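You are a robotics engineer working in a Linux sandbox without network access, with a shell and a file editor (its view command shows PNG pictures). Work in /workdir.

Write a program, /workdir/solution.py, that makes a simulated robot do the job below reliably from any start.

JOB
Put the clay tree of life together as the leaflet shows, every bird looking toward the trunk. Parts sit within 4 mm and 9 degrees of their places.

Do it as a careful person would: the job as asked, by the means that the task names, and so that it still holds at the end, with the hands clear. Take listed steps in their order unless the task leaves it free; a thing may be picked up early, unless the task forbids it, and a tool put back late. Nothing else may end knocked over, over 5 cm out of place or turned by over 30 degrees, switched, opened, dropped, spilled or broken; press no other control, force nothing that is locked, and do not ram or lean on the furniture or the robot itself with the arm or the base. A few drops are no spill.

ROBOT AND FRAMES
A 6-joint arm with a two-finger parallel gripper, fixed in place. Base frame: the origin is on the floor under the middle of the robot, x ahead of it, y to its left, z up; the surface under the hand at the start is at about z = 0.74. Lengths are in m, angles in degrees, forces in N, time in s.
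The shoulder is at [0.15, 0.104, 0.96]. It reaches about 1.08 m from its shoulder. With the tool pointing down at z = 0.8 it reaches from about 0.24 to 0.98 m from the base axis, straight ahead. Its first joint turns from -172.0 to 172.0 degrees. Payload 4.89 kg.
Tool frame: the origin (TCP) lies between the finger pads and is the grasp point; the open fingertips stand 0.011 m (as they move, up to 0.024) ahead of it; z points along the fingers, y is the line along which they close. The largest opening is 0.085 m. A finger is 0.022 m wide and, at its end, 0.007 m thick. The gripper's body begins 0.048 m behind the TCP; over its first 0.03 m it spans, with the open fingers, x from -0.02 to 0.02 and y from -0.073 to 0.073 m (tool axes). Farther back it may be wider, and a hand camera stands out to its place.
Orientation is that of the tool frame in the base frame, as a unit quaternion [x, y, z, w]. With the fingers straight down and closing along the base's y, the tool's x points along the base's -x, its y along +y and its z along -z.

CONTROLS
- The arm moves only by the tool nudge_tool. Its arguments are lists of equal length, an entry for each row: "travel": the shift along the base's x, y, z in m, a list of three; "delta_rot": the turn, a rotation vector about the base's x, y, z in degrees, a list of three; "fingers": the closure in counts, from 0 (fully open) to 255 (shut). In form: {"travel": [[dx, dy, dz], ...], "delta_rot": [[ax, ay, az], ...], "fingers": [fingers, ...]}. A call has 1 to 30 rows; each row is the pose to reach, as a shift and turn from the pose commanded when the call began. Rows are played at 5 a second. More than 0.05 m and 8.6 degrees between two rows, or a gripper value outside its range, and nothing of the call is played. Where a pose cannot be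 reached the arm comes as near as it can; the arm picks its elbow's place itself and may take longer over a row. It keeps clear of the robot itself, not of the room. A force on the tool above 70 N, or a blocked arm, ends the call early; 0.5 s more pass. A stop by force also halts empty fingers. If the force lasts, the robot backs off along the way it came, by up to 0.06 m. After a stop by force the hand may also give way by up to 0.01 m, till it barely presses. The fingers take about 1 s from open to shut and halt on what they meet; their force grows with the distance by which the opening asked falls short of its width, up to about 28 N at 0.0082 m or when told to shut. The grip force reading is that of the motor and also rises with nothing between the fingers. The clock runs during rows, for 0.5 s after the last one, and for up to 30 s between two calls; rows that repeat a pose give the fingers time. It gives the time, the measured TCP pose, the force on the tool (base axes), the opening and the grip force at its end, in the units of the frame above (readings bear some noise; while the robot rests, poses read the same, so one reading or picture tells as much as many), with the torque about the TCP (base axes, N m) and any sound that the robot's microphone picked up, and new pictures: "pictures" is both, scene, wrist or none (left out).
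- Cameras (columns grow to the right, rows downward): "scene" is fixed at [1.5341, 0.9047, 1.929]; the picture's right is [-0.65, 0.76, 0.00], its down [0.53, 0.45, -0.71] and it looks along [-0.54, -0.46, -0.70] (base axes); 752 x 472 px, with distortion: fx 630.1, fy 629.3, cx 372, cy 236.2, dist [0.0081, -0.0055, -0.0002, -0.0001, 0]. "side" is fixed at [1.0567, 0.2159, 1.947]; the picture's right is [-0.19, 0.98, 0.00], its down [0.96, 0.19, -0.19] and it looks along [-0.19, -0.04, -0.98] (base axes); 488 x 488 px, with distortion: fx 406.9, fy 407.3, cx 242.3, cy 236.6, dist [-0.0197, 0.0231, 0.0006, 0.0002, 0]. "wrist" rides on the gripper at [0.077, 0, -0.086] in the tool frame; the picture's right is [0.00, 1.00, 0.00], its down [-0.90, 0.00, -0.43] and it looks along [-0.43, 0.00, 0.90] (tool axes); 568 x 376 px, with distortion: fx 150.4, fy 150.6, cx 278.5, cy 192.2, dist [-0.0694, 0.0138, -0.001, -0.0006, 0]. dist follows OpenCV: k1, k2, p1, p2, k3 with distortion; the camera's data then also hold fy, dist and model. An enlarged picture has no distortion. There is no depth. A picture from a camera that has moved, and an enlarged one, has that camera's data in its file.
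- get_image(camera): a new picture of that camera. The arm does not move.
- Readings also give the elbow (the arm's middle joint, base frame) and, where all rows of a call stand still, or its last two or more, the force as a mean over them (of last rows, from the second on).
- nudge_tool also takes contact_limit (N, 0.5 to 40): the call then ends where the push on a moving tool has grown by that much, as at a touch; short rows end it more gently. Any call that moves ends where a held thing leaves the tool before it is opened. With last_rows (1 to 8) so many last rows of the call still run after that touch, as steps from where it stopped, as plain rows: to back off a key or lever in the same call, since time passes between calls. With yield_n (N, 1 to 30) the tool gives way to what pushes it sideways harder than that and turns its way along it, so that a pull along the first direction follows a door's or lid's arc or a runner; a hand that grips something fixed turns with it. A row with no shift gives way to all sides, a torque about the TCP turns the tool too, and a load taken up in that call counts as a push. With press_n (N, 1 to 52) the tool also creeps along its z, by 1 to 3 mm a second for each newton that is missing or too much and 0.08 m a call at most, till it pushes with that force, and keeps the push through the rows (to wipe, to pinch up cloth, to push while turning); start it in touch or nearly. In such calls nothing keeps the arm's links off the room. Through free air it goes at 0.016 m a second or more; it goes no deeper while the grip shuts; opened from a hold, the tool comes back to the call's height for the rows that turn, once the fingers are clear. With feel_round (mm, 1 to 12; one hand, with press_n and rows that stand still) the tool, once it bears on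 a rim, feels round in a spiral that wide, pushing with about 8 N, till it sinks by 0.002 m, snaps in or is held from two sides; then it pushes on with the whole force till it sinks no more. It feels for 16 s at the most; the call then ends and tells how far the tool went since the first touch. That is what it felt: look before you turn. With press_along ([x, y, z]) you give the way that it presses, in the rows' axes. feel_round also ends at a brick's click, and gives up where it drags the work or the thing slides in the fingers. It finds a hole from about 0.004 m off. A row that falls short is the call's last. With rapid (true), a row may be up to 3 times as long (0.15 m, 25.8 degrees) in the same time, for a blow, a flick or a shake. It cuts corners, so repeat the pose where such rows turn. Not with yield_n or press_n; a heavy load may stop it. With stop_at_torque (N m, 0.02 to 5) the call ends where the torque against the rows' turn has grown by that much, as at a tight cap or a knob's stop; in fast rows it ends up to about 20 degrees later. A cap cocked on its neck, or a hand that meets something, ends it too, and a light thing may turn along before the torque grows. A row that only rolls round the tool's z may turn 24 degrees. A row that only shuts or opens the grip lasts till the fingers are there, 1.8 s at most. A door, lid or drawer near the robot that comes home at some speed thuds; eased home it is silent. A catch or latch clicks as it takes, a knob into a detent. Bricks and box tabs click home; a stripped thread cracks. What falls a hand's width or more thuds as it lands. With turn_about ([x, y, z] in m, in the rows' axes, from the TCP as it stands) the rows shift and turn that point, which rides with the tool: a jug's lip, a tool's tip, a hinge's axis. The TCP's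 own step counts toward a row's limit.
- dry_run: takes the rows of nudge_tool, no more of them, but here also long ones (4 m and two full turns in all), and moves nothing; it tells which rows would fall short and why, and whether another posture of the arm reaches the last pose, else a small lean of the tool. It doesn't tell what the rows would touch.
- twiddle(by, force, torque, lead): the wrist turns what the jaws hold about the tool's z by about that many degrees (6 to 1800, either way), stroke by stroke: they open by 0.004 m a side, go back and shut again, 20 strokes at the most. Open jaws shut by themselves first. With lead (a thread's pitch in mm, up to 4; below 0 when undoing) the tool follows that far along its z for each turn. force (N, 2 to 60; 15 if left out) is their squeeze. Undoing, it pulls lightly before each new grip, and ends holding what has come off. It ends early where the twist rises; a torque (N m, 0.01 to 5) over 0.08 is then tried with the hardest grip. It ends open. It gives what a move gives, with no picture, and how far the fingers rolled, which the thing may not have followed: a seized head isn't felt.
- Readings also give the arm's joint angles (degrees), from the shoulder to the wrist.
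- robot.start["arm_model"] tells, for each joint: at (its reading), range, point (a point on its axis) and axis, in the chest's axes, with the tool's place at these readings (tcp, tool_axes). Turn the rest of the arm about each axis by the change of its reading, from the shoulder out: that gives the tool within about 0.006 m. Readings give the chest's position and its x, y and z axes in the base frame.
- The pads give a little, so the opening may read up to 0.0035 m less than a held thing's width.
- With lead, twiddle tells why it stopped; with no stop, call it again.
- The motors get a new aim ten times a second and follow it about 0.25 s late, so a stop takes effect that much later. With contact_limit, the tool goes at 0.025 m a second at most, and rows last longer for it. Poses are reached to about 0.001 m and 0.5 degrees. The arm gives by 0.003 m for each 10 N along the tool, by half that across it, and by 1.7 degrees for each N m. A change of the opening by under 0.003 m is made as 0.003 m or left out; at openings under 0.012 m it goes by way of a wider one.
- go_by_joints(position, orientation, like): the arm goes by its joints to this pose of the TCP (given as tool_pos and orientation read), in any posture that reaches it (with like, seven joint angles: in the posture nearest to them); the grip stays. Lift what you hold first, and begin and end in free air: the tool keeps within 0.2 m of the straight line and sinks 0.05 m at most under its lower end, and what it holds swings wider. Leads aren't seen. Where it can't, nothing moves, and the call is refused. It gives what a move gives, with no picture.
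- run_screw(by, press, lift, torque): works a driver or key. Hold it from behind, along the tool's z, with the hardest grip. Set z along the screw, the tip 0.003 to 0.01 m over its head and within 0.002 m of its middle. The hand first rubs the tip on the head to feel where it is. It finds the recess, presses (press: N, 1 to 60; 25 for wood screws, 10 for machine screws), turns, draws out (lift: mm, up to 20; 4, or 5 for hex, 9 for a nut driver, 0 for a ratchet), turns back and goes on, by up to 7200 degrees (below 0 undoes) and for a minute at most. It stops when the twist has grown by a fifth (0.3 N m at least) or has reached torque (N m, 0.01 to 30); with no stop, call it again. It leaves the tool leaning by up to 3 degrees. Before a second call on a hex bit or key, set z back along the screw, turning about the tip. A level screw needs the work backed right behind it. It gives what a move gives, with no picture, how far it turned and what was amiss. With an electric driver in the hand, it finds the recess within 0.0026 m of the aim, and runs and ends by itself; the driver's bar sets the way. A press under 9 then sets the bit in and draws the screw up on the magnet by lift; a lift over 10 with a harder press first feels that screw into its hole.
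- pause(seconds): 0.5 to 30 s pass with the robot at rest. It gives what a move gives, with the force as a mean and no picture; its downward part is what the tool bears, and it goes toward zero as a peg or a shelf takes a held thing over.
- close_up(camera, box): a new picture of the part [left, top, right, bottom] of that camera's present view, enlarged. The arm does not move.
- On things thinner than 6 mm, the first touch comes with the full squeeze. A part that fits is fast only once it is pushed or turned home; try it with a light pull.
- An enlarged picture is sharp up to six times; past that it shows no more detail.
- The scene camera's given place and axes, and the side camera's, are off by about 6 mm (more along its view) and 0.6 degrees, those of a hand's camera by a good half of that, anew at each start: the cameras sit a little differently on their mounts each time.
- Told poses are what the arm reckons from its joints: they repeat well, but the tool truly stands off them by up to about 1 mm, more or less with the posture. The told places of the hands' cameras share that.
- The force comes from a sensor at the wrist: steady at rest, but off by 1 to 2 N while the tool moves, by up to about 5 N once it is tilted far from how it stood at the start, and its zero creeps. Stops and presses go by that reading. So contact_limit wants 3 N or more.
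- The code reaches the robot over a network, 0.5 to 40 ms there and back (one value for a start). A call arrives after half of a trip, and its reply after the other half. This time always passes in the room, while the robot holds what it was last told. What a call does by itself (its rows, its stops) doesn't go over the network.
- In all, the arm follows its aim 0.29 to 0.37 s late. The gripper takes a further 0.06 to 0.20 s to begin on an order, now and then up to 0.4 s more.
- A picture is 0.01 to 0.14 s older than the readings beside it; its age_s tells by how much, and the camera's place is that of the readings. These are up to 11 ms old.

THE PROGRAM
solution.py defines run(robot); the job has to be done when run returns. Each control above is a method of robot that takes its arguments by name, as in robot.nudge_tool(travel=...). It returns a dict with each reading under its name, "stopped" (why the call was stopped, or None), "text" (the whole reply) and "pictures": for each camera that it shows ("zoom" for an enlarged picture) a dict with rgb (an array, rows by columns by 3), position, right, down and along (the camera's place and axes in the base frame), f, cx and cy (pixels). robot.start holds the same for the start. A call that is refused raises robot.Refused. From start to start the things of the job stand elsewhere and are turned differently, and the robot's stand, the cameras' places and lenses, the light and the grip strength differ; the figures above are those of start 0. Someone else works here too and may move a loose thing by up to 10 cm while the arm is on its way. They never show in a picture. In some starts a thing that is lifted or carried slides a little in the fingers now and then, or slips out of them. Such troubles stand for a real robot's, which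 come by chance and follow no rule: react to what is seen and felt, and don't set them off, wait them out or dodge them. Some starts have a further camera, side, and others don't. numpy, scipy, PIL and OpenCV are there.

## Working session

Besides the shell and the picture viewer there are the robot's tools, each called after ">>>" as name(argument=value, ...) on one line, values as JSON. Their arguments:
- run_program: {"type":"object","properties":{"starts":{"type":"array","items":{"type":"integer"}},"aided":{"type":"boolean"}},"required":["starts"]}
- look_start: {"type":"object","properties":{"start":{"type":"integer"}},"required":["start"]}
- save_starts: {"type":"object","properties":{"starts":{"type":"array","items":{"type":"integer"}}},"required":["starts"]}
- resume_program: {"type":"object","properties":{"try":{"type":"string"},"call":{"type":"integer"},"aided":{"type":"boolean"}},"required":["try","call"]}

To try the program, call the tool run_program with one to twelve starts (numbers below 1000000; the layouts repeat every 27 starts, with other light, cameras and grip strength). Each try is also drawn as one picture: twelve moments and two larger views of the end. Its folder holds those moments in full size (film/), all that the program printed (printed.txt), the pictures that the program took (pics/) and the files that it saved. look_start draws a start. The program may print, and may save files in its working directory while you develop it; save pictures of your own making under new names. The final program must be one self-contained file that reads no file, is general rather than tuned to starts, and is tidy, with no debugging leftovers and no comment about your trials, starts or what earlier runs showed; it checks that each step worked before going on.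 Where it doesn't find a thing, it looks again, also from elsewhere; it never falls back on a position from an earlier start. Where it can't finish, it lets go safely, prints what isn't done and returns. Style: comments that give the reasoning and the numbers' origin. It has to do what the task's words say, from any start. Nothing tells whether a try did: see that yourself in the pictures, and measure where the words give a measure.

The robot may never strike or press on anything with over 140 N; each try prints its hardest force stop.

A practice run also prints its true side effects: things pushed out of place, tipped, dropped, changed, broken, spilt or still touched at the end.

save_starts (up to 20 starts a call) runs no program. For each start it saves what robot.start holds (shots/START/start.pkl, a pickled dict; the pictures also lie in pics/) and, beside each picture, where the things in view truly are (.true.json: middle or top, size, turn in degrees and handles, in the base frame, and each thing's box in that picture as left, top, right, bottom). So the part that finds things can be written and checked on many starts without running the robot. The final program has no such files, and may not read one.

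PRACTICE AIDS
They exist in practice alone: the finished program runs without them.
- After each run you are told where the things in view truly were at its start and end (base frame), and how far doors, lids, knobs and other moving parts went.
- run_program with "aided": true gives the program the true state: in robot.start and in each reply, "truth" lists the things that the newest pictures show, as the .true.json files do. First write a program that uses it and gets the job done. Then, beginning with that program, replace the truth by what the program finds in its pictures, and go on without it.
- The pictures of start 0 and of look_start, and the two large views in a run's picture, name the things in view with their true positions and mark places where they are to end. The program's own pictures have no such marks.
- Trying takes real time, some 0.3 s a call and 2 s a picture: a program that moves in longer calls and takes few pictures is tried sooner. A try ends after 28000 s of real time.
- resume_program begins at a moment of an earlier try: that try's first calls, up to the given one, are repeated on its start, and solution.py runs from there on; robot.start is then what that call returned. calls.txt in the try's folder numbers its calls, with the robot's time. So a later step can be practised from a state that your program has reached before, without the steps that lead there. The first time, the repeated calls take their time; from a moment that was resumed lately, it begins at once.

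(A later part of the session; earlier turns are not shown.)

```bash
cd /workdir/dev; cat p7_arm.py p4_body.py; cat hooks.py; cat t_y.py; cat t_x.py; cat rv.py; cat t_audit.py
```

```text
# ---------------------------------------------------------------------------
# Driving the arm
# ---------------------------------------------------------------------------

class Mishap(Exception):
    """A step went wrong in a way that a new look and a new try may mend."""


class Arm:
    ROW_TURN = 7  # degrees; a row may turn 8.6
    LEG = 17  # rows to a leg, so that no call turns the tool by more than 120 degrees

    def __init__(self, robot):
        self.robot, start = robot, robot.start
        self.note(start)
        self.aim, self.closure, self.has_leant = self.tool, 0, False
        self.shoulder = np.add(start['chest position'], start['arm_model']['point'][0])
        self.lens = start['pictures'].get('wrist') or robot.get_image(camera='wrist')['pictures']['wrist']
        self.mount = inverse(self.tool) @ View(self.lens).told
        self.correction = np.eye(4)  # the error of the camera's mount
        self.grey = np.full(3, 160, np.float32)

    def note(self, reply):
        self.tool = pose(reply['tool_pos'], Rotation.from_quat(reply['orientation']).as_matrix())
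        self.width, self.force = reply['width'], np.array(reply['contact_force'])

    def rows(self, poses):
        """Rows count from the pose last commanded. That is not told, so `aim` tracks it."""
        turns = [np.zeros(3)]
        for place in poses:  # past half a turn, the rotation vector has to go on growing
            short = rotation_vector(place[:3, :3] @ self.aim[:3, :3].T)
            turns.append(min(short, short - 360 * unit(short), key=lambda v: np.linalg.norm(v - turns[-1])))
        return dict(travel=[(place[:3, 3] - self.aim[:3, 3]).tolist() for place in poses],
                    delta_rot=[turned.tolist() for turned in turns[1:]], fingers=[self.closure] * len(poses))

    def can_follow(self, path):
        """Whether a path is in reach and clear of the robot's own body."""
        some = [path[i] for i in np.unique(np.linspace(0, len(path) - 1, 30).astype(int))]
        try:
            return 'would fall short' not in self.robot.dry_run(**self.rows(some))['text']
        except self.robot.Refused:
            return False

    def play(self, poses, **options):
        """Sends one call, and returns why it stopped early or None."""
        try:
            reply = self.robot.nudge_tool(**self.rows(poses), **options)
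        except self.robot.Refused as refusal:
            self.aim = self.tool
            raise Mishap(f'a move was refused: {refusal}')
        self.note(reply)
        distance, turned = apart(poses[-1], self.tool)
        stopped = reply['stopped'] or ('it fell short' if distance > 10 * MM or turned > 4 else None)
        self.aim = self.tool if stopped else between(poses[-1], self.tool, 0.3)  # drawn toward the readings
        if 'leant on' in reply['text'] and not self.has_leant:
            self.has_leant = True
            raise Mishap('the arm touched something')
        return stopped

    def follow(self, path, pace=0.04):
        """Moves through free air, `pace` metres to a row, easing in and out and settling at the end."""
        path = [self.aim] + list(path)
        gone = np.cumsum([0] + [max(d / pace, a / self.ROW_TURN, 1e-6) for d, a in map(apart, path, path[1:])])
        legs = np.linspace(0, gone[-1], int(gone[-1] // self.LEG) + 2)
        for start, end in zip(legs, legs[1:]):
            count = int(np.ceil(end - start)) + 2
            speeds = np.minimum(np.minimum(np.arange(1, count + 1), np.arange(count, 0, -1)), 3)
            marks = np.interp(start + (end - start) * np.cumsum(speeds) / speeds.sum(), gone, range(len(path)))
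            below = np.minimum(marks.astype(int), len(path) - 2)
            rows = [between(path[i], path[i + 1], mark - i) for i, mark in zip(below, marks)]
            stopped = self.play(rows + rows[-1:] * (2 if end == legs[-1] else 0))
            if stopped:
                raise Mishap(f'a move was stopped: {stopped}')

    def feel(self, goal, step, limit):
        """Goes straight to a pose in short rows; returns why it stopped, as at a touch of `limit` N."""
        start = self.aim
        count = int(np.ceil(apart(start, goal)[0] / step + 0.01))
        rows = [between(start, goal, (i + 1) / count) for i in range(count)] + [goal]
        for first in range(0, len(rows), 30):
            stopped = self.play(rows[first:first + 30], contact_limit=limit)
            if stopped:
                return stopped
        return None

    def home_in(self, goal):
        """Gets to a pose within 0.4 mm sideways if it can. The joints stick over steps under
        about 1 mm, so a miss is mended by going up and coming anew."""
        self.follow([goal], 0.015)
        for _ in range(3):
            if np.linalg.norm((self.tool - goal)[:2, 3]) > 0.4 * MM:
                self.follow([shifted(goal, Z * 6 * MM), goal], 0.005)

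    def prepare_fingers(self, opening):
        """Sets the opening that the fingers take during the next move; 0 is the hardest grip."""
        self.closure = int(np.interp(opening / MM, WIDTHS, CLOSURES))

    def move_fingers(self, opening):
        self.prepare_fingers(opening)
        self.play([self.aim] * 2)

    def look(self, points, load=None):
        """An enlarged picture from the hand's camera that takes in these points."""
        lens, size = self.lens, np.array(self.lens['rgb'].shape[1::-1])
        local = apply(inverse(self.tool @ self.mount @ self.correction), points)
        local = np.c_[np.clip(local[:, :2] / np.maximum(local[:, 2:], 0.02), -1.3, 1.3), np.ones(len(local))]
        matrix = np.array([[lens['f'], 0, lens['cx']], [0, lens['fy'], lens['cy']], [0, 0, 1]])
        pixels = cv2.projectPoints(local, np.zeros(3), np.zeros(3), matrix, np.array(lens['dist'], float))[0][:, 0]
        middle = np.clip((pixels.max(0) + pixels.min(0)) / 2, 20, size - 20)
        half = np.maximum(np.ptp(pixels, axis=0), size / 6) / 2  # past six times it shows no more
        box = np.r_[np.maximum(middle - half, 0), np.minimum(middle + half, size)]
        view = View(self.robot.close_up(camera='wrist', box=[int(round(edge)) for edge in box])['pictures']['zoom'])
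        # The camera's told place strays from the tool's by up to 1 mm. As the tool is
        # steered by its own readings, the camera is placed by these too.
        view.hand, view.told = self.tool, self.tool @ self.mount
        view.camera, view.grey = view.told @ self.correction, self.grey
        view.screens = [(hand_shape(round(self.width / MM)), view.hand)]
        view.screens += [(load[0], view.hand @ load[1])] if load else []
        return view


# ---------------------------------------------------------------------------
# The robot's own body
# ---------------------------------------------------------------------------

DOWN = np.diag([-1.0, 1, -1])  # fingers down, the camera on the robot's side
PAD_WIDTH, PAD_LENGTH = 22 * MM, 37.5 * MM
# Widths (mm) that the fingers reach at some closures (counts).
CLOSURES, WIDTHS = (255, 215, 170, 130, 100, 0), (0, 13.1, 28.5, 41.7, 52.0, 85.1)


def knuckle(opening):
    """Where (y, z in mm) a finger hangs on its 57.5 mm link, which swings as the hand shuts."""
    y = opening / MM / 2 + 7.5
    return np.array([y, np.sqrt(57.5 ** 2 - (y - 13.2) ** 2) - 77.5])


def tip_length(opening):
    """How far the fingertips stand ahead of the TCP."""
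    return (knuckle(opening)[1] + 44.5) * MM


def bar(start, end, width, thickness):
    """A link of the hand between two (y, z) points."""
    start, end = np.r_[0, start], np.r_[0, end]
    along = unit(end - start)
    axes = np.c_[X * width, np.cross(along, X) * thickness, end - start + along * thickness * 0.8] / 2
    return [(BLOCK, 'black', (start + end) / 2, axes, (0, 0))]


@functools.lru_cache(None)
def hand_shape(millimetres):
    """The gripper at an opening, in the tool frame. The two pads come first."""
    joint = knuckle(millimetres * MM)
    swung = np.arctan2(37, 44) - np.arctan2(joint[0] - 13.2, joint[1] + 77.5)
    pivot = np.array([30.6, -83.5])
    crank = pivot + 31.8 * np.array([np.cos(swung - 0.13), np.sin(swung - 0.13)])
    heel = joint + (18, -6.5)
    links = [(joint + (-4, 9.6), joint + (-4, 41.7), 22, 7), (joint + (2.5, 2), joint + (2.5, 35), 14, 7.5),
             (joint, heel, 28, 13), (heel, joint + (3, 13), 14, 9), ((13.2, -77.5), joint, 35, 13),
             (crank, heel, 28, 14), (pivot, crank, 27, 14), ((33, -84), (9, -56), 30, 18)]
    solids = [solid for start, end, width, thickness in links for side in ((1, 1), (-1, 1))
              for solid in bar(np.multiply(start, side), np.multiply(end, side), width, thickness)]
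    solids += block('black', (-24, -40, -100), (24, 40, -78)) + block('black', (-38, -38, -150), (38, 38, -99))
    # A box on one side of the body; on the other the camera and its bracket.
    solids += block('black', (-54, -17, -127), (-31, 17, -85))
    solids += [(BLOCK, 'black', np.array([82.0, 0, -102]), rotation(Y * -25.5) * 12.5, (0, 0))]
    solids += [(BLOCK, 'black', np.array([54.0, 0, -116]), rotation(Y * -23) * (20, 8, 6), (0, 0))]
    return Shape(solids)


class Posture:
    """The arm's joint angles and links for a tool pose, with the elbow up. The lengths are
    those of the arm model: 0.425 and 0.392 m for the long links, then 0.134 m sideways,
    0.1 m on, and 0.242 m along the tool."""

    # Each link's radius (mm) at shares of its length: thin tubes between thick joint housings.
    PROFILES = [((0, 0.15, 0.3, 0.62, 0.87), (82, 80, 56, 56, 82)), ((0,), (60,)),
                ((0.16, 0.33, 0.76, 1), (58, 38, 38, 62)), ((0, 0.5, 0.75), (64, 58, 43)), ((0,), (43,)), ((0,), (42,))]

    def __init__(self, tool, shoulder):
        z = tool[:3, 2]
        wrist = tool[:3, 3] - 0.242 * z - shoulder
        pan = np.arctan2(wrist[1], wrist[0]) - np.arcsin(0.134 / max(np.hypot(*wrist[:2]), 0.135))
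        ahead, side = np.array([np.cos(pan), np.sin(pan), 0]), np.array([-np.sin(pan), np.cos(pan), 0])
        pitch = np.arctan2(z @ ahead, -z[2])
        on, across = ahead * np.cos(pitch) + Z * np.sin(pitch), np.arcsin(np.clip(z @ side, -1, 1))
        end = wrist - 0.134 * side - 0.1 * on
        bend = np.arccos(np.clip((end @ end - 0.425 ** 2 - 0.392 ** 2) / (2 * 0.425 * 0.392), -1, 1))
        lift = np.arctan2(end @ ahead, end[2]) - np.arctan2(0.392 * np.sin(bend), 0.425 + 0.392 * np.cos(bend))
        roll = np.arctan2(tool[:3, 1] @ on, -tool[:3, 0] @ on)
        self.angles = np.degrees([pan, lift, bend, pitch, across, roll])
        # This keeps it off the joints' stops, the stretched elbow and the wrist's singular line.
        self.valid = np.all(abs(self.angles - (0, 10, 82, 0, 0, 0)) < (160, 85, 63, 80, 66, 169))
        elbow = 0.425 * (ahead * np.sin(lift) + Z * np.cos(lift))
        self.links = shoulder + np.array([
            (0.138 * side, elbow + 0.138 * side), (elbow, elbow + 0.1 * side),
            (elbow + 0.007 * side, end + 0.007 * side), (end - 0.005 * side, end + 0.134 * side),
            (wrist - 0.125 * on, wrist), (wrist - 0.025 * z, wrist + 0.09 * z)])


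def tool_at(angles, shoulder):
    """The tool pose for a Posture's angles."""
    pan, lift, bend, pitch, across, roll = angles
    wrist = turn(Z, pan) @ turn(Y, lift) @ pose((0, 0.134, 0.425)) @ turn(Y, bend) @ pose((0, 0, 0.392))
    wrist = wrist @ turn(Y, -lift - bend - pitch) @ pose((0.1, 0, 0)) @ turn(X, across)
    return shifted(wrist @ pose((0, 0, -0.242), DOWN) @ turn(Z, roll), shoulder)


# ======================= development hooks (not in the final file) =======================
import pickle, time, traceback
LOG=dict(views=[],events=[]); JOB=[None]
def _f(v,k=1000,n=1): return '('+','.join(f'{x*k:.{n}f}' for x in np.ravel(v))+')'
def _rel(a,b):
    d=inverse(a)@b; return _f(d[:3,3])+_f(rotation_vector(d),1)
def say(*a):
    with open('log.txt','a') as f: _print(f'[{_T[0]:4.0f}]',*a,file=f)
_T=[0]; TAG=['']; SLOT=[None]; _print=print
_note=Arm.note
def note(self,reply):
    _note(self,reply); _T[0]=reply.get('t',0); self.reply=reply
    txt=reply.get('text','')
    ls=[l for l in txt.splitlines() if any(w in l for w in ('heard','leant on','out of reach','short'))]
    if ls: say('   TEXT',ls)
Arm.note=note
_look=Arm.look
def look(self,points,load=None):
    v=_look(self,points,load); v.n=len(LOG['views']); J=JOB[0]; S=J.scene
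    th=S.things+([S.held] if S.held else [])
    LOG['views'].append(dict(rgb=cv2.imencode('.png',v.rgb)[1],f=v.f,centre=v.centre,told=v.told,camera=v.camera,hand=v.hand,grey=v.grey.copy(),width=self.width,t=_T[0],tag=TAG[0],force=self.force,tool=self.tool,slot=SLOT[0] and J.steps.index(SLOT[0]),slots=[th.index(x.thing) if x.thing in th else None for x in J.steps],
        things=[(t.kind.name,t.place,t.slot is not None) for t in th],board=S.board.copy(),leaflet=S.leaflet,held=S.held and (S.held.kind.name,J.grip,-1)))
    return v
Arm.look=look
_feel=Arm.feel
def feel(self,goal,step,limit):
    a=self.tool; r=_feel(self,goal,step,limit)
    if r or step<0.002: say(f'   feel from {_f((a-goal)[:3,3])} to {_f((self.tool-goal)[:3,3])} F{_f(self.force,1)}',(r or '')[:60])
    return r
Arm.feel=feel
_mf=Arm.move_fingers
def mf(self,o):
    _mf(self,o)
    if o==0: say(f'   shut {self.width*1000:.1f} F{_f(self.force,1)}')
Arm.move_fingers=mf
_fit=fit
FITS=[]
def fit(shape,place,views,*a,**k):
    r=_fit(shape,place,views,*a,**k); FITS.append((r,place,shape)); del FITS[:-80]; return r
def _ag(f): return f'{f.agreement:.2f}/{f.count}'
def wrapm(cls,name,before=None,after=None):
    orig=getattr(cls,name)
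    def w(self,*a,**k):
        c=before(self,*a,**k) if before else None
        try: r=orig(self,*a,**k)
        except Exception as e:
            if after: after(self,c,e,*a,**k)
            raise
        if after: after(self,c,r,*a,**k)
        return r
    setattr(cls,name,w)
def _things(J): return '; '.join(f'{t.kind.name}{_f(t.centre,1,3)}{t.tilt:.0f}{"?"*bool(t.doubtful)}' for t in J.scene.loose() if t.doubtful)+' MISSING '+str([k.name for k in J.scene.missing()])
def _nv(): return f'v{len(LOG["views"])-1}'
wrapm(Job,'calibrate_on_foot',None,lambda J,c,r,o:say('calib',_nv(),r,'corr',_rel(np.eye(4),J.arm.correction),'foot',_f(J.scene.foot.place[:3,3],1,4),round(heading(J.scene.foot.place[:3,0]),1),[_ag(f[0]) for f in FITS[-5:]]))
wrapm(Job,'survey',None,lambda J,c,r,v:say('survey',_nv(),_things(J)))
wrapm(Job,'follow_tree',None,lambda J,c,r,v:say('follow_tree',_nv(),_f(J.scene.foot.place[:3,3],1,4),round(heading(J.scene.foot.place[:3,0]),1)))
wrapm(Job,'inspect',lambda J,t:t.place,lambda J,c,r,t:say('inspect',_nv(),t.kind.name,_rel(c,t.place),f'tilt {t.tilt:.0f}',r or ''))
wrapm(Job,'take',lambda J,m:say(f'TAKE {m.thing.kind.name} at {_f(m.thing.centre,1,3)} tilt {m.thing.tilt:.0f} cost {m.cost:.1f} az {m.grasp.azimuth} pitch {m.grasp.pitch} w {m.grasp.width*1000:.0f} manner {m.grasp.manner} way {m.way[2]*1000:.0f} to {_f(m.goal[:3,3],1,3)}'))
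_judge=Scene.judge; MER=[]
def judge(self,*a,**k):
    r=_judge(self,*a,**k); MER.append(round(float(r[0]),2)); del MER[:-8]; return r
Scene.judge=judge
wrapm(Job,'confirm',lambda J,t:(MER.clear(),t.place)[1],lambda J,c,r,t:say('   confirm',_nv(),_rel(c,t.place),sorted(MER)[::-1][:2],r or ''))
wrapm(Job,'close_on',None,lambda J,c,r,m:say('   near',_nv(),_ag(FITS[-1][0]),_rel(FITS[-1][1],FITS[-1][0].place)))
wrapm(Job,'look_at_load',lambda J,*a:J.grip,lambda J,c,r,*a:say('   load',_nv(),_rel(c,J.grip),' '.join(_ag(f[0]) for f in FITS[-3:]),f'w {J.arm.width*1000:.1f}'))
def _tw(J,s):
    return f'twist {wrap(2*(heading(s.thing.place[:3,0])-heading(J.scene.foot.place[:3,0])))/2:.1f}'
QUIET=[False]
wrapm(Job,'refit',lambda J,s,v:(s.thing.place,SLOT[0] and SLOT[0].seat()),lambda J,c,r,s,v:QUIET[0] or say('   refit',s.kind.name,_nv(),_ag(FITS[-1][0]),*(('seat moved',_rel(c[1],SLOT[0].seat())) if SLOT[0] and SLOT[0].parent is s else ('moved',_rel(c[0],s.thing.place),'off',s.parent and _rel(s.seat(),s.thing.place))),_tw(J,s)))
wrapm(Job,'is_on',None,lambda J,c,r,s,g:say('   is_on',_nv(),r,f'gap {g*1000:.1f}',_ag(FITS[-2][0]),_ag(FITS[-1][0])))
wrapm(Job,'mount',lambda J,m,s:SLOT.__setitem__(0,s),lambda J,c,r,m,s:SLOT.__setitem__(0,None))
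AUD=[]
_adm=Slot.admits
def adm(self,place):
    r=_adm(self,place)
    if QUIET[0]:
        off=inverse(self.seat())@place; AUD.append(f'{self.kind.name[:9]} {_ag(FITS[-1][0])} {np.linalg.norm(off[:3,3])*1000:.1f}mm {angle(off[:3,2],Z):.1f}d'+('' if r else ' BAD'))
    return r
Slot.admits=adm
wrapm(Job,'audit',lambda J:(QUIET.__setitem__(0,True),AUD.clear()),lambda J,c,r:(QUIET.__setitem__(0,False),say('AUDIT',_nv(),r,'; '.join(AUD),[_tw(J,s) for s in J.steps if s.thing and 'bough' in s.kind.name])))
wrapm(Job,'straighten',lambda J,s,g:s.lever>0.06 and J.swung_by(J.arm.tool@g),lambda J,c,r,s,g:c and say('   straighten',f'{c[0]*1000:.1f}mm {c[1]:.2f} -> {J.swung_by(J.arm.tool@g)[1]:.2f}',r or ''))
wrapm(Job,'true_up',None,lambda J,c,r:r and say('TRUE_UP',r))
def print(*a,**k):
    if not str(a[0]).startswith('Placed'): _print(*a,**k)
    say('>>',*a)
_init=Job.__init__
def init(self,robot):
    _init(self,robot); JOB[0]=self
Job.__init__=init
_run=run
def run(robot):
    try: _run(robot)
    except Exception: print(traceback.format_exc())
    finally:
        J=JOB[0]; LOG['things']=[(t.kind.name,t.place,t.slot is not None) for t in J.scene.things]
        pickle.dump(LOG,open('views.pkl','wb')); say('cpu',time.process_time())
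from t_audit import *
import time
sh=np.array([0.06,0,0.96])
for run,n in (('028_start57',113),('026_start30',85)):
    v=rv(run,n); J=job_from(v); sc=J.scene; t=sc.loose()[0]; slot=J.due()
    m=Planner(sc,sh,t).onto_tree(slot); print(run,m.cost,m.grasp.azimuth,m.grasp.pitch,m.way)
    start=v.hand; goal=shifted(t.place@m.grasp.tool,m.way); R=Room(sc,sh); op=max(v.d['width'],m.grasp.opening)
    print('ends',R.clearance(start,op),R.clearance(goal,op),Posture(start,sh).angles.round(),Posture(goal,sh).angles.round())
    for tool in (start,goal):
        back=unit(Z+unit(sh-tool[:3,3]))
        for way in (0.05*Z,0.13*Z,-0.08*tool[:3,2],0.1*back):
            print('  ',np.round(way,2),[round(R.clearance(shifted(tool,way*k/5),op)*1000,1) for k in range(0,6)],Posture(shifted(tool,way),sh).valid)
    t0=time.time(); ps=list(itertools.islice(R.routes(start,goal,op,None),12)); print(len(ps),time.time()-t0)
from rv import *
from rv import _c
import re
for f in sorted(glob.glob('/workdir/runs/02[78]_*/log.txt')):
    run=f.split('/')[-2]
    for m in re.finditer(r'inspect v(\d+) candle',open(f).read()):
        n=int(m.group(1)); vs=[rv(run,n-1),rv(run,n)]; sc=vs[1].scene()
        t=max((t for t in sc.things if t.kind.name=='candle' and not t.slot),key=lambda t:t.tilt); o=sc.later([t]); cl=o.clues(vs)
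        m0,p=o.find_one(t.kind,cl,t.centre)
        flip=pose(t.shape.centre)@turn(X,180)@pose(-t.shape.centre)
        r=[]
        for q in (p,p@flip,p@flip@pose((0,0,0.003)),p@flip@pose((0,0,-0.003))):
            f_=o.settle(t.kind,q,vs,o.shapes(),(4,3,2),False); r.append(f'{o.judge(t.kind,q,cl,o.shapes(),(4,3,2),False)[0]:.2f}({f_.agreement:.2f})')
        print(run,n,f'{m0:.2f}',r)
    _c.clear()
from core import *
class RV(View):
    def __init__(s,d):
        s.rgb=cv2.imdecode(d['rgb'],1); s.f=d['f']; s.centre=d['centre']; s.told=d['told']; s.camera=d['camera']; s.hand=d['hand']; s.grey=d['grey']
        s.size=np.array(s.rgb.shape[1::-1]); s.screens=[(hand_shape(round(d['width']/MM)),s.hand)]; s.d=d
    def scene(s):
        sc=Scene(s.d['board']); sc.leaflet=s.d['leaflet']; sc.things=[Thing(KINDS[k],p) for k,p,_ in s.d['things']]
        for t,(_,_,on) in zip(sc.things,s.d['things']): t.slot=True if on else None
        if s.d['held']: s.held=sc.things[s.d['held'][2]]; s.held.place=s.hand@s.d['held'][1]
        return sc
_c={}
def rv(run,n):
    if run not in _c: _c[run]=pickle.load(open(sorted(glob.glob(f'/workdir/runs/{run}*'),key=len)[0]+'/views.pkl','rb'))
    return RV(_c[run]['views'][n])
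def over(v,k=1):
    im=cv2.resize(v.rgb,None,fx=k,fy=k,interpolation=cv2.INTER_CUBIC); sc=v.scene(); sh=sc.shapes()
    for i,(s,p) in enumerate(sh):
        if s is LEAFLET: continue
        o=outline(v,s,p,v.screens+sh[:i]+sh[i+1:],60)
        if o is None: continue
        for q in o[0]: cv2.circle(im,tuple(int(round(a*4)) for a in (q+0.5)*k-0.5),2,(255,0,255),-1,cv2.LINE_AA,2)
    return im
if __name__=='__main__':
    L=[]
    for a in sys.argv[2:]:
        run,ns=a.split(':')
        for n in ns.split(','):
            raw=n.endswith('r'); v=rv(run,int(n.rstrip('r'))); L.append(dict(rgb=v.rgb if raw else over(v),name=f'{run} v{n} t={v.d["t"]:.0f}'))
    sheet(L,'/tmp/m.png',int(sys.argv[1]),crop=False)
from rv import *
import types
def job_from(v):
    J=Job.__new__(Job); sc=v.scene(); J.scene=sc; J.root=Slot('foot',None,0,0,0); J.steps=leaflet_steps(J.root)
    for t in sc.things: t.place=pose(t.place[:3,3],Rotation.from_matrix(t.place[:3,:3]).as_matrix())
    J.register(J.root,sc.foot)
    for s,i in zip(J.steps,v.d['slots']):
        if i is not None: J.register(s,sc.things[i])
    return J
if __name__=='__main__':
  for a in sys.argv[1:]:
    run,n=a.split(':'); n=int(n); vs=[rv(run,n-1),rv(run,n)]; J=job_from(vs[0]); J.views_of_tree=lambda:vs
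    print(a,[s.kind.name for s in J.audit()],J.due() and J.due().kind.name)
    sc=J.scene
    for s in J.steps:
        t=s.thing
        if t and not any(o.parent is s and o.thing for o in J.steps):
            f=fit(t.shape,t.place,vs,sc.shapes(t),(4,2,1),info=trust(2,2)); off=inverse(s.seat())@f.place
            cl=[Clues(v,sc.screens()) for v in vs]
            def mer(p): return fit(t.shape,p,vs,sc.shapes(t),(2,),info=trust(1,2)).agreement+colour_match(t.shape,p,cl,1.5*MM)[0]/2
            print(f'   {t.kind.name:14s} {f.agreement:.2f}/{f.count} {np.linalg.norm(off[:3,3])*1000:.1f}mm {angle(off[:3,2],Z):.1f}d  merit {mer(t.place):.2f}  elsewhere',*[f'{mer(t.place@pose(d)):.2f}' for d in ((0,0.03,0),(0,-0.03,0),(0,0,0.012),(0,0,0.005))])
```

```bash
cd /workdir/dev; export OMP_NUM_THREADS=1 OPENBLAS_NUM_THREADS=1; cat p1_geom.py; cat core.py devlib.py; python t_y.py
```

```text
import contextlib
import copy
import functools
import itertools

import cv2
import numpy as np
from scipy.spatial import cKDTree
from scipy.spatial.transform import Rotation

MM = 0.001
X, Y, Z = np.eye(3)
inverse = np.linalg.inv


# ---------------------------------------------------------------------------
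# Poses: 4x4 matrices, in metres and degrees
# ---------------------------------------------------------------------------

def unit(v):
    return v / np.maximum(np.linalg.norm(v, axis=-1, keepdims=True), 1e-12)


def pose(place=(0, 0, 0), axes=np.eye(3)):
    out = np.eye(4)
    out[:3, :3], out[:3, 3] = axes, place
    return out


def rotation(vector):
    """The matrix of a rotation vector given in degrees."""
    return cv2.Rodrigues(np.radians(np.asarray(vector, float)))[0]


def turn(axis, degrees):
    return pose(axes=rotation(np.asarray(axis) * degrees))


def rotation_vector(matrix):
    return Rotation.from_matrix(matrix[:3, :3]).as_rotvec(degrees=True)


def apply(t, points):
    return np.asarray(points) @ t[:3, :3].T + t[:3, 3]


def shifted(t, by):
    return pose(t[:3, 3] + by, t[:3, :3])


def between(a, b, share):
    """The pose that share of the way from a to b."""
    turned = rotation(rotation_vector(b[:3, :3] @ a[:3, :3].T) * share)
    return pose(a[:3, 3] + (b[:3, 3] - a[:3, 3]) * share, turned @ a[:3, :3])


def angle(a, b):
    return np.degrees(np.arccos(np.clip(np.dot(unit(a), unit(b)), -1, 1)))


def apart(a, b):
    """Distance and angle between two poses."""
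    cosine = (np.sum(a[:3, :3] * b[:3, :3]) - 1) / 2
    return np.linalg.norm(a[:3, 3] - b[:3, 3]), np.degrees(np.arccos(np.clip(cosine, -1, 1)))


def heading(v):
    return np.degrees(np.arctan2(v[1], v[0]))


def wrap(degrees):
    return (degrees + 180) % 360 - 180


def swing(a, b):
    """The smallest rotation (vector, degrees) that takes direction a to b."""
    return unit(np.cross(a, b)) * angle(a, b)


# ---------------------------------------------------------------------------
# Shapes: unions of simple convex solids, which rays can be cast at
# ---------------------------------------------------------------------------
# A solid is (form, colour, middle, half axes as columns, taper), given in mm.
# In its own unit coordinates u, a ball is |u| <= 1; a rod (round) and a block
# (square) span |u_z| <= 1 and have the half widths 1 + taper * u_z.

BALL, ROD, BLOCK = range(3)
CORNERS = np.array(list(itertools.product((-1, 1), repeat=3)))


def ball(colour, middle, radii, pitch=0, yaw=0):
    axes = rotation(Z * yaw) @ rotation(Y * pitch) * radii
    return [(BALL, colour, np.array(middle, float), axes, (0, 0))]


def rod(colour, start, end, r0, r1):
    start, end = np.array(start, float), np.array(end, float)
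    along = unit(end - start)
    across = unit(np.cross(along, X if abs(along[1]) > 0.9 else Y))
    r = (r0 + r1) / 2
    axes = np.c_[across * r, np.cross(along, across) * r, (end - start) / 2]
    return [(ROD, colour, (start + end) / 2, axes, ((r1 - r) / r,) * 2)]


def lathe(colour, profile, x=0):
    """Upright rods through the (radius, height) points of a profile."""
    return [solid for (r0, z0), (r1, z1) in zip(profile, profile[1:]) if z1 > z0
            for solid in rod(colour, (x, 0, z0), (x, 0, z1), r0, r1)]


def drum(colour, r, height, bevel):
    return lathe(colour, [(r - bevel, 0), (r, bevel), (r, height - bevel), (r - bevel, height)])


def band(colour, r, z0, z1):
    return lathe(colour, [(r, z0), (r, z1)])


def block(colour, low, high, narrowing=0):
    low, high = np.array(low, float), np.array(high, float)
    half = (high - low) / 2 - np.array([1, 1, 0]) * narrowing / 2
    return [(BLOCK, colour, (low + high) / 2, np.diag(half), tuple(-narrowing / 2 / half[:2]))]


def tenon(colour, x, z, length, width, height, bevel=1):
    a, b, shoulder = length / 2, width / 2, z + height - 2 * bevel
    return (block(colour, (x - a, -b, z - 1), (x + a, b, shoulder))
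            + block(colour, (x - a, -b, shoulder), (x + a, b, z + height), bevel))


def skin(form, middle, axes, taper, spacing):
    """Points on a solid's surface, about `spacing` apart."""
    steps = [np.linspace(-1, 1, 2 * int(h / spacing) + 3) for h in np.linalg.norm(axes, axis=0)]
    u = np.stack(np.meshgrid(*steps), -1).reshape(-1, 3)
    u = u[abs(u).max(1) > 0.999]
    if form == BALL:
        u = unit(u)
    elif form == ROD:
        u[:, :2] = unit(u[:, :2]) * abs(u[:, :2]).max(1, keepdims=True)
    u[:, :2] *= 1 + taper * u[:, 2:]
    return u @ axes.T + middle


class Shape:
    def __init__(self, solids):
        form, colour, middle, axes, taper = zip(*solids)
        self.form = np.array(form)
        self.colour = np.array([COLOUR_NAMES.index(c) for c in colour] + [-1])
        self.middle, self.axes = np.array(middle) * MM, np.array(axes) * MM
        self.taper = np.array(taper, float)
        self.to_unit = np.linalg.inv(self.axes)
        half = np.linalg.norm(self.axes, axis=1)
        wide = half[:, :2] * (1 + abs(self.taper))
        self.reach = np.choose(self.form, [half.max(1), np.hypot(wide[:, 0], half[:, 2]),
                                           np.hypot(np.hypot(*wide.T), half[:, 2])])
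        spacing = min(max(2 * MM, half.max() / 25), 8 * MM)
        self.skins = [skin(*solid, spacing) for solid in zip(self.form, self.middle, self.axes, self.taper)]
        points = np.vstack(self.skins)
        self.points = points[np.unique(np.round(points / spacing), axis=0, return_index=True)[1]]
        self.low, self.high = points.min(0), points.max(0)
        self.centre = (self.low + self.high) / 2
        self.radius = np.linalg.norm(points - self.centre, axis=1).max()
        self.corners = (CORNERS @ self.axes.transpose(0, 2, 1) + self.middle[:, None]).reshape(-1, 3)

    def gap(self, points):
        """The least distance from points (in the shape's frame) to a shape made of blocks."""
        half = np.linalg.norm(self.axes, axis=1)
        directions = (self.axes / half[:, None]).transpose(1, 0, 2).reshape(3, -1)
        along = points @ directions - np.einsum('qi,qij->qj', self.middle, self.axes / half[:, None]).ravel()
        outside = np.maximum(abs(along) - half.ravel(), 0) ** 2
        return np.sqrt((outside[:, 0::3] + outside[:, 1::3] + outside[:, 2::3]).min(initial=1))

    def cast(self, place, origin, rays):
        """Depth (inf for a miss) and colour (-1) at which unit rays meet the shape at `place`."""
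        rays = rays @ place[:3, :3]
        offset = apply(inverse(place), origin) - self.middle
        # Only pairs of a ray and a solid whose bounding ball it meets are worked out.
        ray, solid = np.nonzero((offset ** 2).sum(1) - (rays @ offset.T) ** 2 < self.reach ** 2)
        ox, oy, oz = np.einsum('qij,qj->qi', self.to_unit, offset)[solid].T
        dx, dy, dz = np.einsum('nij,nj->ni', self.to_unit[solid], rays[ray]).T + 1e-9
        form, (kx, ky) = self.form[solid], self.taper[solid].T
        near = np.minimum((-1 - oz) / dz, (1 - oz) / dz)
        far = np.maximum((-1 - oz) / dz, (1 - oz) / dz)
        square = np.where(form == BALL, 1, -kx ** 2)
        a = dx ** 2 + dy ** 2 + square * dz ** 2
        b = ox * dx + oy * dy + (square * oz - kx) * dz
        c = ox ** 2 + oy ** 2 + (square * oz - 2 * kx) * oz - 1
        disc = b * b - a * c
        root = np.sqrt(np.maximum(disc, 0))
        enter, leave = (-b - root) / a, (-b + root) / a
        # A ray steeper than a cone's side stays inside it on the wide end.
        enter = np.where((a < 0) & (kx * dz < 0), -np.inf, enter)
        leave = np.where((a < 0) & (kx * dz > 0), np.inf, np.where(disc < 0, -np.inf, leave))
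        flat = form == BLOCK
        enter[flat], leave[flat] = -np.inf, np.inf
        for o, d, k in ((ox, dx, kx), (-ox, -dx, kx), (oy, dy, ky), (-oy, -dy, ky)):
            rate = (d - k * dz)[flat]
            t = (1 + k * oz - o)[flat] / rate
            enter[flat] = np.maximum(enter[flat], np.where(rate < 0, t, -np.inf))
            leave[flat] = np.minimum(leave[flat], np.where(rate > 0, t, np.inf))
        near, far = np.maximum(near, enter), np.minimum(far, leave)
        hits = np.nonzero((near < far) & (near > 0))[0]
        hits = hits[np.argsort(-near[hits])]  # the nearest hit of a ray is written last
        depth, first = np.full(len(rays), np.inf), np.full(len(rays), -1)
        depth[ray[hits]], first[ray[hits]] = near[hits], solid[hits]
        return depth, self.colour[first]
from devlib import *
exec(src('p1_geom.py','p2a_colours.py','p2_shapes.py','p3_vision.py','p4_body.py','p5_scene.py','p6_plan.py','p7_arm.py','p8_job.py'))
from sheet import sheet
def truth(s):
    seen={}
    for f in sorted(glob.glob(f'/workdir/shots/{s}/pics/*.true.json')):
        for t in json.load(open(f))['things']: seen[(t['name'],tuple(t['centre']))]=t
    return list(seen.values())
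def draw(v,items,k=1):
    im=cv2.resize(v.rgb,None,fx=k,fy=k,interpolation=cv2.INTER_CUBIC)
    for sh,pl in items:
        o=outline(v,sh,pl,v.screens,60)
        if o is None: continue
        for p in o[0]: cv2.circle(im,tuple(int(round(a*4)) for a in (p+0.5)*k-0.5),2,(255,0,255),-1,cv2.LINE_AA,2)
    return im
import pickle,sys,json,glob,os,time
HERE=os.path.dirname(os.path.abspath(__file__))
def src(*names): return '\n'.join(open(os.path.join(HERE,n)).read() for n in names)
028_start57 1.493287233046847 60 30 [0.   0.   0.09]
ends 0.017463634725838107 0.007801900646298895 [  5.  44.  48. -10.   2.  12.] [ 16.  57.  38. -23. -20. -40.]
   [0.   0.   0.05] [np.float64(17.5), np.float64(16.1), np.float64(15.7), np.float64(20.2), 22.0, 22.0] True
   [0.   0.   0.13] [np.float64(17.5), np.float64(17.8), 22.0, 22.0, 22.0, 22.0] False
   [ 0.01 -0.    0.08] [np.float64(17.5), np.float64(17.7), 22.0, 22.0, 22.0, 22.0] True
   [-0.07 -0.02  0.07] [np.float64(17.5), np.float64(3.6), np.float64(7.6), np.float64(20.3), 22.0, 22.0] True
   [0.   0.   0.05] [np.float64(7.8), np.float64(12.1), np.float64(14.4), np.float64(14.4), np.float64(14.4), np.float64(16.1)] True
   [0.   0.   0.13] [np.float64(7.8), np.float64(14.4), np.float64(16.9), np.float64(20.9), np.float64(18.2), 22.0] False
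   [0.02 0.03 0.07] [np.float64(7.8), np.float64(17.9), 22.0, 22.0, np.float64(3.6), np.float64(-3.6)] False
   [-0.06 -0.02  0.07] [np.float64(7.8), np.float64(12.1), np.float64(9.1), np.float64(0.0), np.float64(0.0), np.float64(0.0)] True
0 2.776742458343506
026_start30 1.4734499702145238 75 30 [0.   0.   0.09]
ends 0.016381178018224193 0.007070375161899533 [   5.   42.   52.   -8.    2. -166.] [ 15.  62.  29. -26. -15. -28.]
   [0.   0.   0.05] [np.float64(16.4), np.float64(15.2), np.float64(14.4), np.float64(18.0), 22.0, 22.0] True
   [0.   0.   0.13] [np.float64(16.4), np.float64(15.9), 22.0, 22.0, 22.0, 22.0] True
   [ 0.01 -0.    0.08] [np.float64(16.4), np.float64(16.4), np.float64(22.0), 22.0, 22.0, 22.0] True
   [-0.07 -0.02  0.07] [np.float64(16.4), np.float64(4.3), np.float64(6.0), np.float64(18.0), 22.0, 22.0] True
   [0.   0.   0.05] [np.float64(7.1), np.float64(12.8), np.float64(14.0), np.float64(13.9), np.float64(13.9), np.float64(15.6)] True
   [0.   0.   0.13] [np.float64(7.1), np.float64(14.0), np.float64(16.6), np.float64(8.5), np.float64(1.4), np.float64(4.5)] False
   [0.03 0.03 0.07] [np.float64(7.1), np.float64(17.9), np.float64(1.0), np.float64(-7.3), np.float64(-5.8), np.float64(-4.3)] False
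   [-0.06 -0.02  0.07] [np.float64(7.1), np.float64(8.4), np.float64(7.2), np.float64(0.0), np.float64(0.0), np.float64(0.0)] True
0 3.2258293628692627
```

```bash
cd /workdir/dev; cat p2a_colours.py p2_shapes.py
```

```text
# ---------------------------------------------------------------------------
# The paints: hue and its half width (degrees), saturation from and to, value
# from and to. They are taken relative to the grey board, which cancels the
# camera's exposure and colour cast.
# ---------------------------------------------------------------------------

COLOURS = {
    'blue': (229, 10, 0.35, 1, 0.15, 2), 'pink': (329, 12, 0.35, 1, 0.25, 2),
    'orange': (23, 5, 0.58, 1, 0.35, 2), 'yellow': (44, 8, 0.55, 1, 0.3, 2),
    'teal': (188, 10, 0.3, 1, 0.15, 2), 'red': (359, 7, 0.42, 1, 0.25, 2),
    'purple': (268, 11, 0.28, 1, 0.2, 2), 'stem': (107, 15, 0.28, 1, 0.12, 2),
    'bough': (133, 15, 0.24, 1, 0.12, 2), 'leaf': (93, 12, 0.3, 1, 0.2, 2),
    'clay': (21, 5, 0.33, 0.68, 0.35, 2), 'wax': (52, 20, 0.085, 0.36, 0.45, 2),
    'white': (0, 180, 0, 0.12, 0.8, 2), 'steel': (0, 180, 0, 0.16, 0.45, 1.05),
    'hole': (188, 25, 0.25, 1, 0, 0.45), 'wood': (29, 5, 0.38, 0.6, 0.4, 1.6),
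    'board': (0, 180, 0, 0.04, 0.5, 1.1), 'black': (0, 180, 0, 0.3, 0, 0.6),
}
COLOUR_NAMES = list(COLOURS)
COLOUR_TABLE = np.array(list(COLOURS.values()), np.float32)


# ---------------------------------------------------------------------------
# The kit. Sizes (mm) were measured on enlarged pictures from several sides.
# A part's origin is the middle of its underside; x is the long way of its
# socket and tenon, which for a bird is the way it looks.
# ---------------------------------------------------------------------------

def circle(radius, count):
    """(x, y, degrees) of evenly spaced places."""
    return [(radius * np.cos(np.radians(a)), radius * np.sin(np.radians(a)), a)
            for a in np.arange(count) * 360 / count]


def foot_solids():
    solids = lathe('clay', [(70, 0), (70, 22), (17.4, 42)]) + tenon('clay', 0, 42, 18, 12, 17)
    for x, y, a in circle(49.2, 12):
        solids += ball('stem', (x, y, 30), (11.7, 5.7, 2.5), yaw=a)
    return solids


def trunk_solids(colour, height):
    solids = drum(colour, 17, height, 0.9) + tenon('clay', 0, height, 18, 12, 17)
    solids += band('white', 17.15, 5, 8) + band('white', 17.15, height - 8, height - 5)
    for x, y, a in circle(16.5, 8):
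        solids += ball('yellow', (x, y, height / 2), (1.2, 2.7, 2.7), yaw=a)
    return solids


def bough_solids(stations):
    solids = drum('bough', 18, 30, 0.9) + band('yellow', 18.15, 12, 18) + tenon('clay', 0, 30, 18, 12, 17)
    arm = [(16, 15), (34, 10.1), (stations[-1] - 17.5, 10.1), (stations[-1], 14)]
    for side in (-1, 1):
        for (x0, z0), (x1, z1) in zip(arm, arm[1:]):
            solids += rod('bough', (side * x0, 0, z0), (side * x1, 0, z1), 6.4, 6.4)
        for number, x in enumerate(stations):
            solids += lathe('white', [(6, 12), (11.7, 20.5), (12, 24)], side * x)
            solids += (tenon('steel', side * x, 24, 8, 4, 12) if number < 2
                       else lathe('steel', [(3, 24), (3, 34), (2, 36)], side * x))
            for y in (-6, 6):
                solids += ball('leaf', (side * (x - 20), y, 11), (9.2, 1.8, 4), pitch=-side * 25)
    return solids


def bird_solids(colour, wing):
    return (drum('stem', 9, 15, 1) + ball(colour, (0, 0, 23), (13.8, 8.45, 8.95))
            + ball(colour, (10.5, 0, 34), (5.95,) * 3) + rod('orange', (15, 0, 34), (21.6, 0, 34), 2.2, 0.2)
            + ball(colour, (-14, 0, 28.8), (10.1, 4.45, 2.3), pitch=44)
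            + ball(wing, (-2, -7.4, 24), (8.45, 1.75, 4.5), pitch=20)
            + ball(wing, (-2, 7.4, 24), (8.45, 1.75, 4.5), pitch=20))


def flower_solids(colour):
    solids = drum('stem', 9, 15, 1) + ball('yellow', (0, 0, 29), (7, 5.5, 7))
    for x, z, _ in circle(10.7, 8):
        solids += ball(colour, (x, 0, 29 + z), (5.6, 4.15, 5.6))
    return solids


def cup_solids():
    # The holes for the candle and for the pin are drawn as dark spots.
    return (drum('teal', 14, 30, 0.7) + band('white', 14.15, 20, 24)
            + band('hole', 7.4, 29, 30.03) + band('hole', 3.4, -0.03, 1))


def sun_solids():
    solids = drum('yellow', 16, 21.7, 1) + rod('yellow', (0, -4, 44), (0, 4, 44), 23, 23)
    for side in (-1, 1):
        solids += rod('yellow', (0, 4 * side, 44), (0, 7.1 * side, 44), 23, 19.7)
    for x, z, a in circle(1, 12):
        if not 210 < a < 330:
            solids += rod('orange', (23 * x, 0, 44 + 23 * z), (32 * x, 0, 44 + 32 * z), 4, 1)
    return solids


def candle_solids():
    return lathe('wax', [(7, 0), (7, 60), (2.8, 66.2)])


class Kind:
    """A sort of part: how many the kit has, after what spin (degrees; 0 if it is round) it
    looks the same again, the colours and size (mm) of the spots that give it away, and
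    the holds that it offers."""

    def __init__(self, name, solids, count, symmetry, keys, spot, holds):
        self.name, self.shape, self.count, self.symmetry = name, Shape(solids), count, symmetry
        self.keys, self.spot, self.holds = [COLOUR_NAMES.index(key) for key in keys], spot * MM, holds
        self.lean = 2 if name == 'candle' else 0.2  # degrees; a candle has play in its holder


# A hold: the height (mm) at which the pads meet the part, how far their tips reach past
# that, the part's width there, the directions of closing (degrees off the part's y, either
# way), a cost, and how the part behaves. It stays put in a FIRM hold, which may be used on
# the tree, and in a PINCH between two points; it turns toward the pads in a SWIVEL. A TUG
# is too slight to lift it by.
FIRM, PINCH, SWIVEL, TUG = range(4)
ANY = range(0, 91, 15)
STEM_HOLDS = [(11, 5, 18, [0], 0, FIRM), (11, 5, 18, [15], 0.3, SWIVEL),
              (11, 5, 18, [30], 0.8, SWIVEL), (11, 5, 18, [42], 1.4, SWIVEL), (7, 5, 18, [75, 90], 0, PINCH)]
BIRD_HOLDS = STEM_HOLDS + [(34, 12, 43, [90], 0.8, PINCH)]
FLOWER_HOLDS = STEM_HOLDS + [(29, 7, 32, [90], 0.6, PINCH), (29, 7, 11, [0], 1, PINCH)]
SUN_HOLDS = [(44, 12, 14.2, [0], 0, FIRM), (13, 6, 32, [0, 15], 0.3, FIRM), (11, 5, 32, [60, 75, 90], 0.5, PINCH),
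             (44, 12, 14.2, [15, 30], 1, SWIVEL), (44, 12, 14.2, [42], 1.6, SWIVEL), (44, 8, 64, [90], 1.5, PINCH)]
BOUGH_HOLDS = [(39, 5, 12, [0], 0, FIRM), (39, 5, 18, [90], 0.4, FIRM), (20, 8, 36, [0, 15, 30, 45], 0.5, FIRM)]


def trunk_holds(height):
    return [(height - 14, 10, 34, ANY, 0, FIRM), (height + 9, 5, 12, [0], 0.3, FIRM),
            (height + 9, 5, 18, [90], 0.5, FIRM)]


# Large things come first, so that they claim their pixels before the small ones are sought.
KINDS = {kind.name: kind for kind in (
    Kind('foot', foot_solids(), 1, 30, ['clay'], 35, []),
    Kind('long bough', bough_solids((48, 92, 135)), 1, 180, ['bough'], 12, BOUGH_HOLDS),
    Kind('short bough', bough_solids((46, 90)), 1, 180, ['bough'], 12, BOUGH_HOLDS),
    Kind('short trunk', trunk_solids('red', 45), 1, 180, ['red'], 12, trunk_holds(45)),
    Kind('tall trunk', trunk_solids('purple', 62), 1, 180, ['purple'], 12, trunk_holds(62)),
    Kind('sun', sun_solids(), 1, 180, ['yellow'], 12, SUN_HOLDS),
    Kind('cup', cup_solids(), 2, 0, ['teal'], 9, [(18, 8, 28, ANY, 0, FIRM)]),
    Kind('blue bird', bird_solids('blue', 'yellow'), 2, 360, ['blue'], 6, BIRD_HOLDS),
    Kind('pink flower', flower_solids('pink'), 2, 180, ['pink'], 6, FLOWER_HOLDS),
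    Kind('candle', candle_solids(), 2, 0, ['wax'], 6, [(50, 8, 14, ANY, 0, FIRM), (36, 8, 14, ANY, 0.5, FIRM)]),
    Kind('orange flower', flower_solids('orange'), 2, 180, ['orange', 'stem'], 5, FLOWER_HOLDS),
    Kind('white bird', bird_solids('white', 'teal'), 2, 360, ['teal', 'stem', 'white'], 4, BIRD_HOLDS),
)}

# The board's origin is the middle of its top, with y toward the leaflet. It carries two
# wooden pegs for the boughs and two wooden holders for the candles.
BOARD_HALF, BOARD_THICKNESS = np.array([420, 165]) * MM, 12 * MM
BOARD = Shape(block('board', (-420, -165, -0.3), (420, 165, 0)))
BOARD_RIM = Shape([solid for side in (-1, 1) for solid in
                   block('board', (-428, 165 * side - 8, -1), (428, 165 * side + 8, 0))
                   + block('board', (420 * side - 8, -173, -1), (420 * side + 8, 173, 0))])
HOLDERS = [(x, -0.085, 0) for x in (-0.045, 0.045)]
FITTINGS = [(Shape(tenon('wood', 0, 0, 18, 12, 17)), pose((x, 0.123, 0))) for x in (-0.255, 0.225)]
FITTINGS += [(Shape(drum('wood', 13, 12, 0.8)), pose(holder)) for holder in HOLDERS]
HAND_ROOM = Shape(ball('board', (0, 0, 0), (45, 45, 20)))  # what the fingers need round a part
# The leaflet's origin is the middle of its lower edge; it leans back at 60 degrees.
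LEAFLET = Shape([(BLOCK, 'white', rotation(X * 60) @ (0, 151, 0), rotation(X * 60) * (210.5, 151, 0.5), (0, 0))])


class Slot:
    """A place on the tree: `x` and `z` (mm) on the part below, over a joint `depth` deep."""

    def __init__(self, kind, parent, x, z, depth):
        self.kind, self.parent, self.depth, self.thing = KINDS[kind], parent, depth * MM, None
        # A part on the +x side is turned round, so that every bird looks toward the trunk.
        self.offset = pose((x * MM, 0, z * MM)) @ turn(Z, 180 * (x > 0))
        self.lever = abs(x) * MM + (parent.lever if parent else 0)  # the distance from the trunk

    def seat(self):
        """The pose that its part is to have: on the real part below, if that is there yet."""
        below = self.parent.thing.place if self.parent.thing else self.parent.seat()
        return below @ self.offset

    def admits(self, place):
        """Whether a pose is that of the seat, with a margin inside the job's 4 mm and 9 degrees."""
        off, symmetry = inverse(self.seat()) @ place, self.kind.symmetry
        spin = abs(wrap(heading(off[:3, 0]) * 360 / symmetry)) * symmetry / 360 if symmetry else 0
        return np.linalg.norm(off[:3, 3]) < 3.5 * MM and np.hypot(angle(off[:3, 2], Z), spin) < 8

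    @property
    def bough(self):
        return self if 'bough' in self.kind.name else self.parent.bough

    def rests_on(self, other):
        return self is other or (self.parent is not None and self.parent.rests_on(other))


def leaflet_steps(root):
    """The slots in the order of the leaflet's steps 2 to 10; step 1 is the foot."""
    def pair(kind, parent, x):
        return [Slot(kind, parent, side * x, 24, 12) for side in (-1, 1)]

    short_trunk = Slot('short trunk', root, 0, 42, 17)
    long_bough = Slot('long bough', short_trunk, 0, 45, 17)
    cups = pair('cup', long_bough, 135)
    tall_trunk = Slot('tall trunk', long_bough, 0, 30, 17)
    short_bough = Slot('short bough', tall_trunk, 0, 62, 17)
    return ([short_trunk, long_bough] + pair('pink flower', long_bough, 48) + pair('blue bird', long_bough, 92)
            + cups + [tall_trunk, short_bough] + pair('orange flower', short_bough, 46)
            + pair('white bird', short_bough, 90) + [Slot('sun', short_bough, 0, 30, 17)]
            + [Slot('candle', cup, 0, 15, 15) for cup in cups])
```

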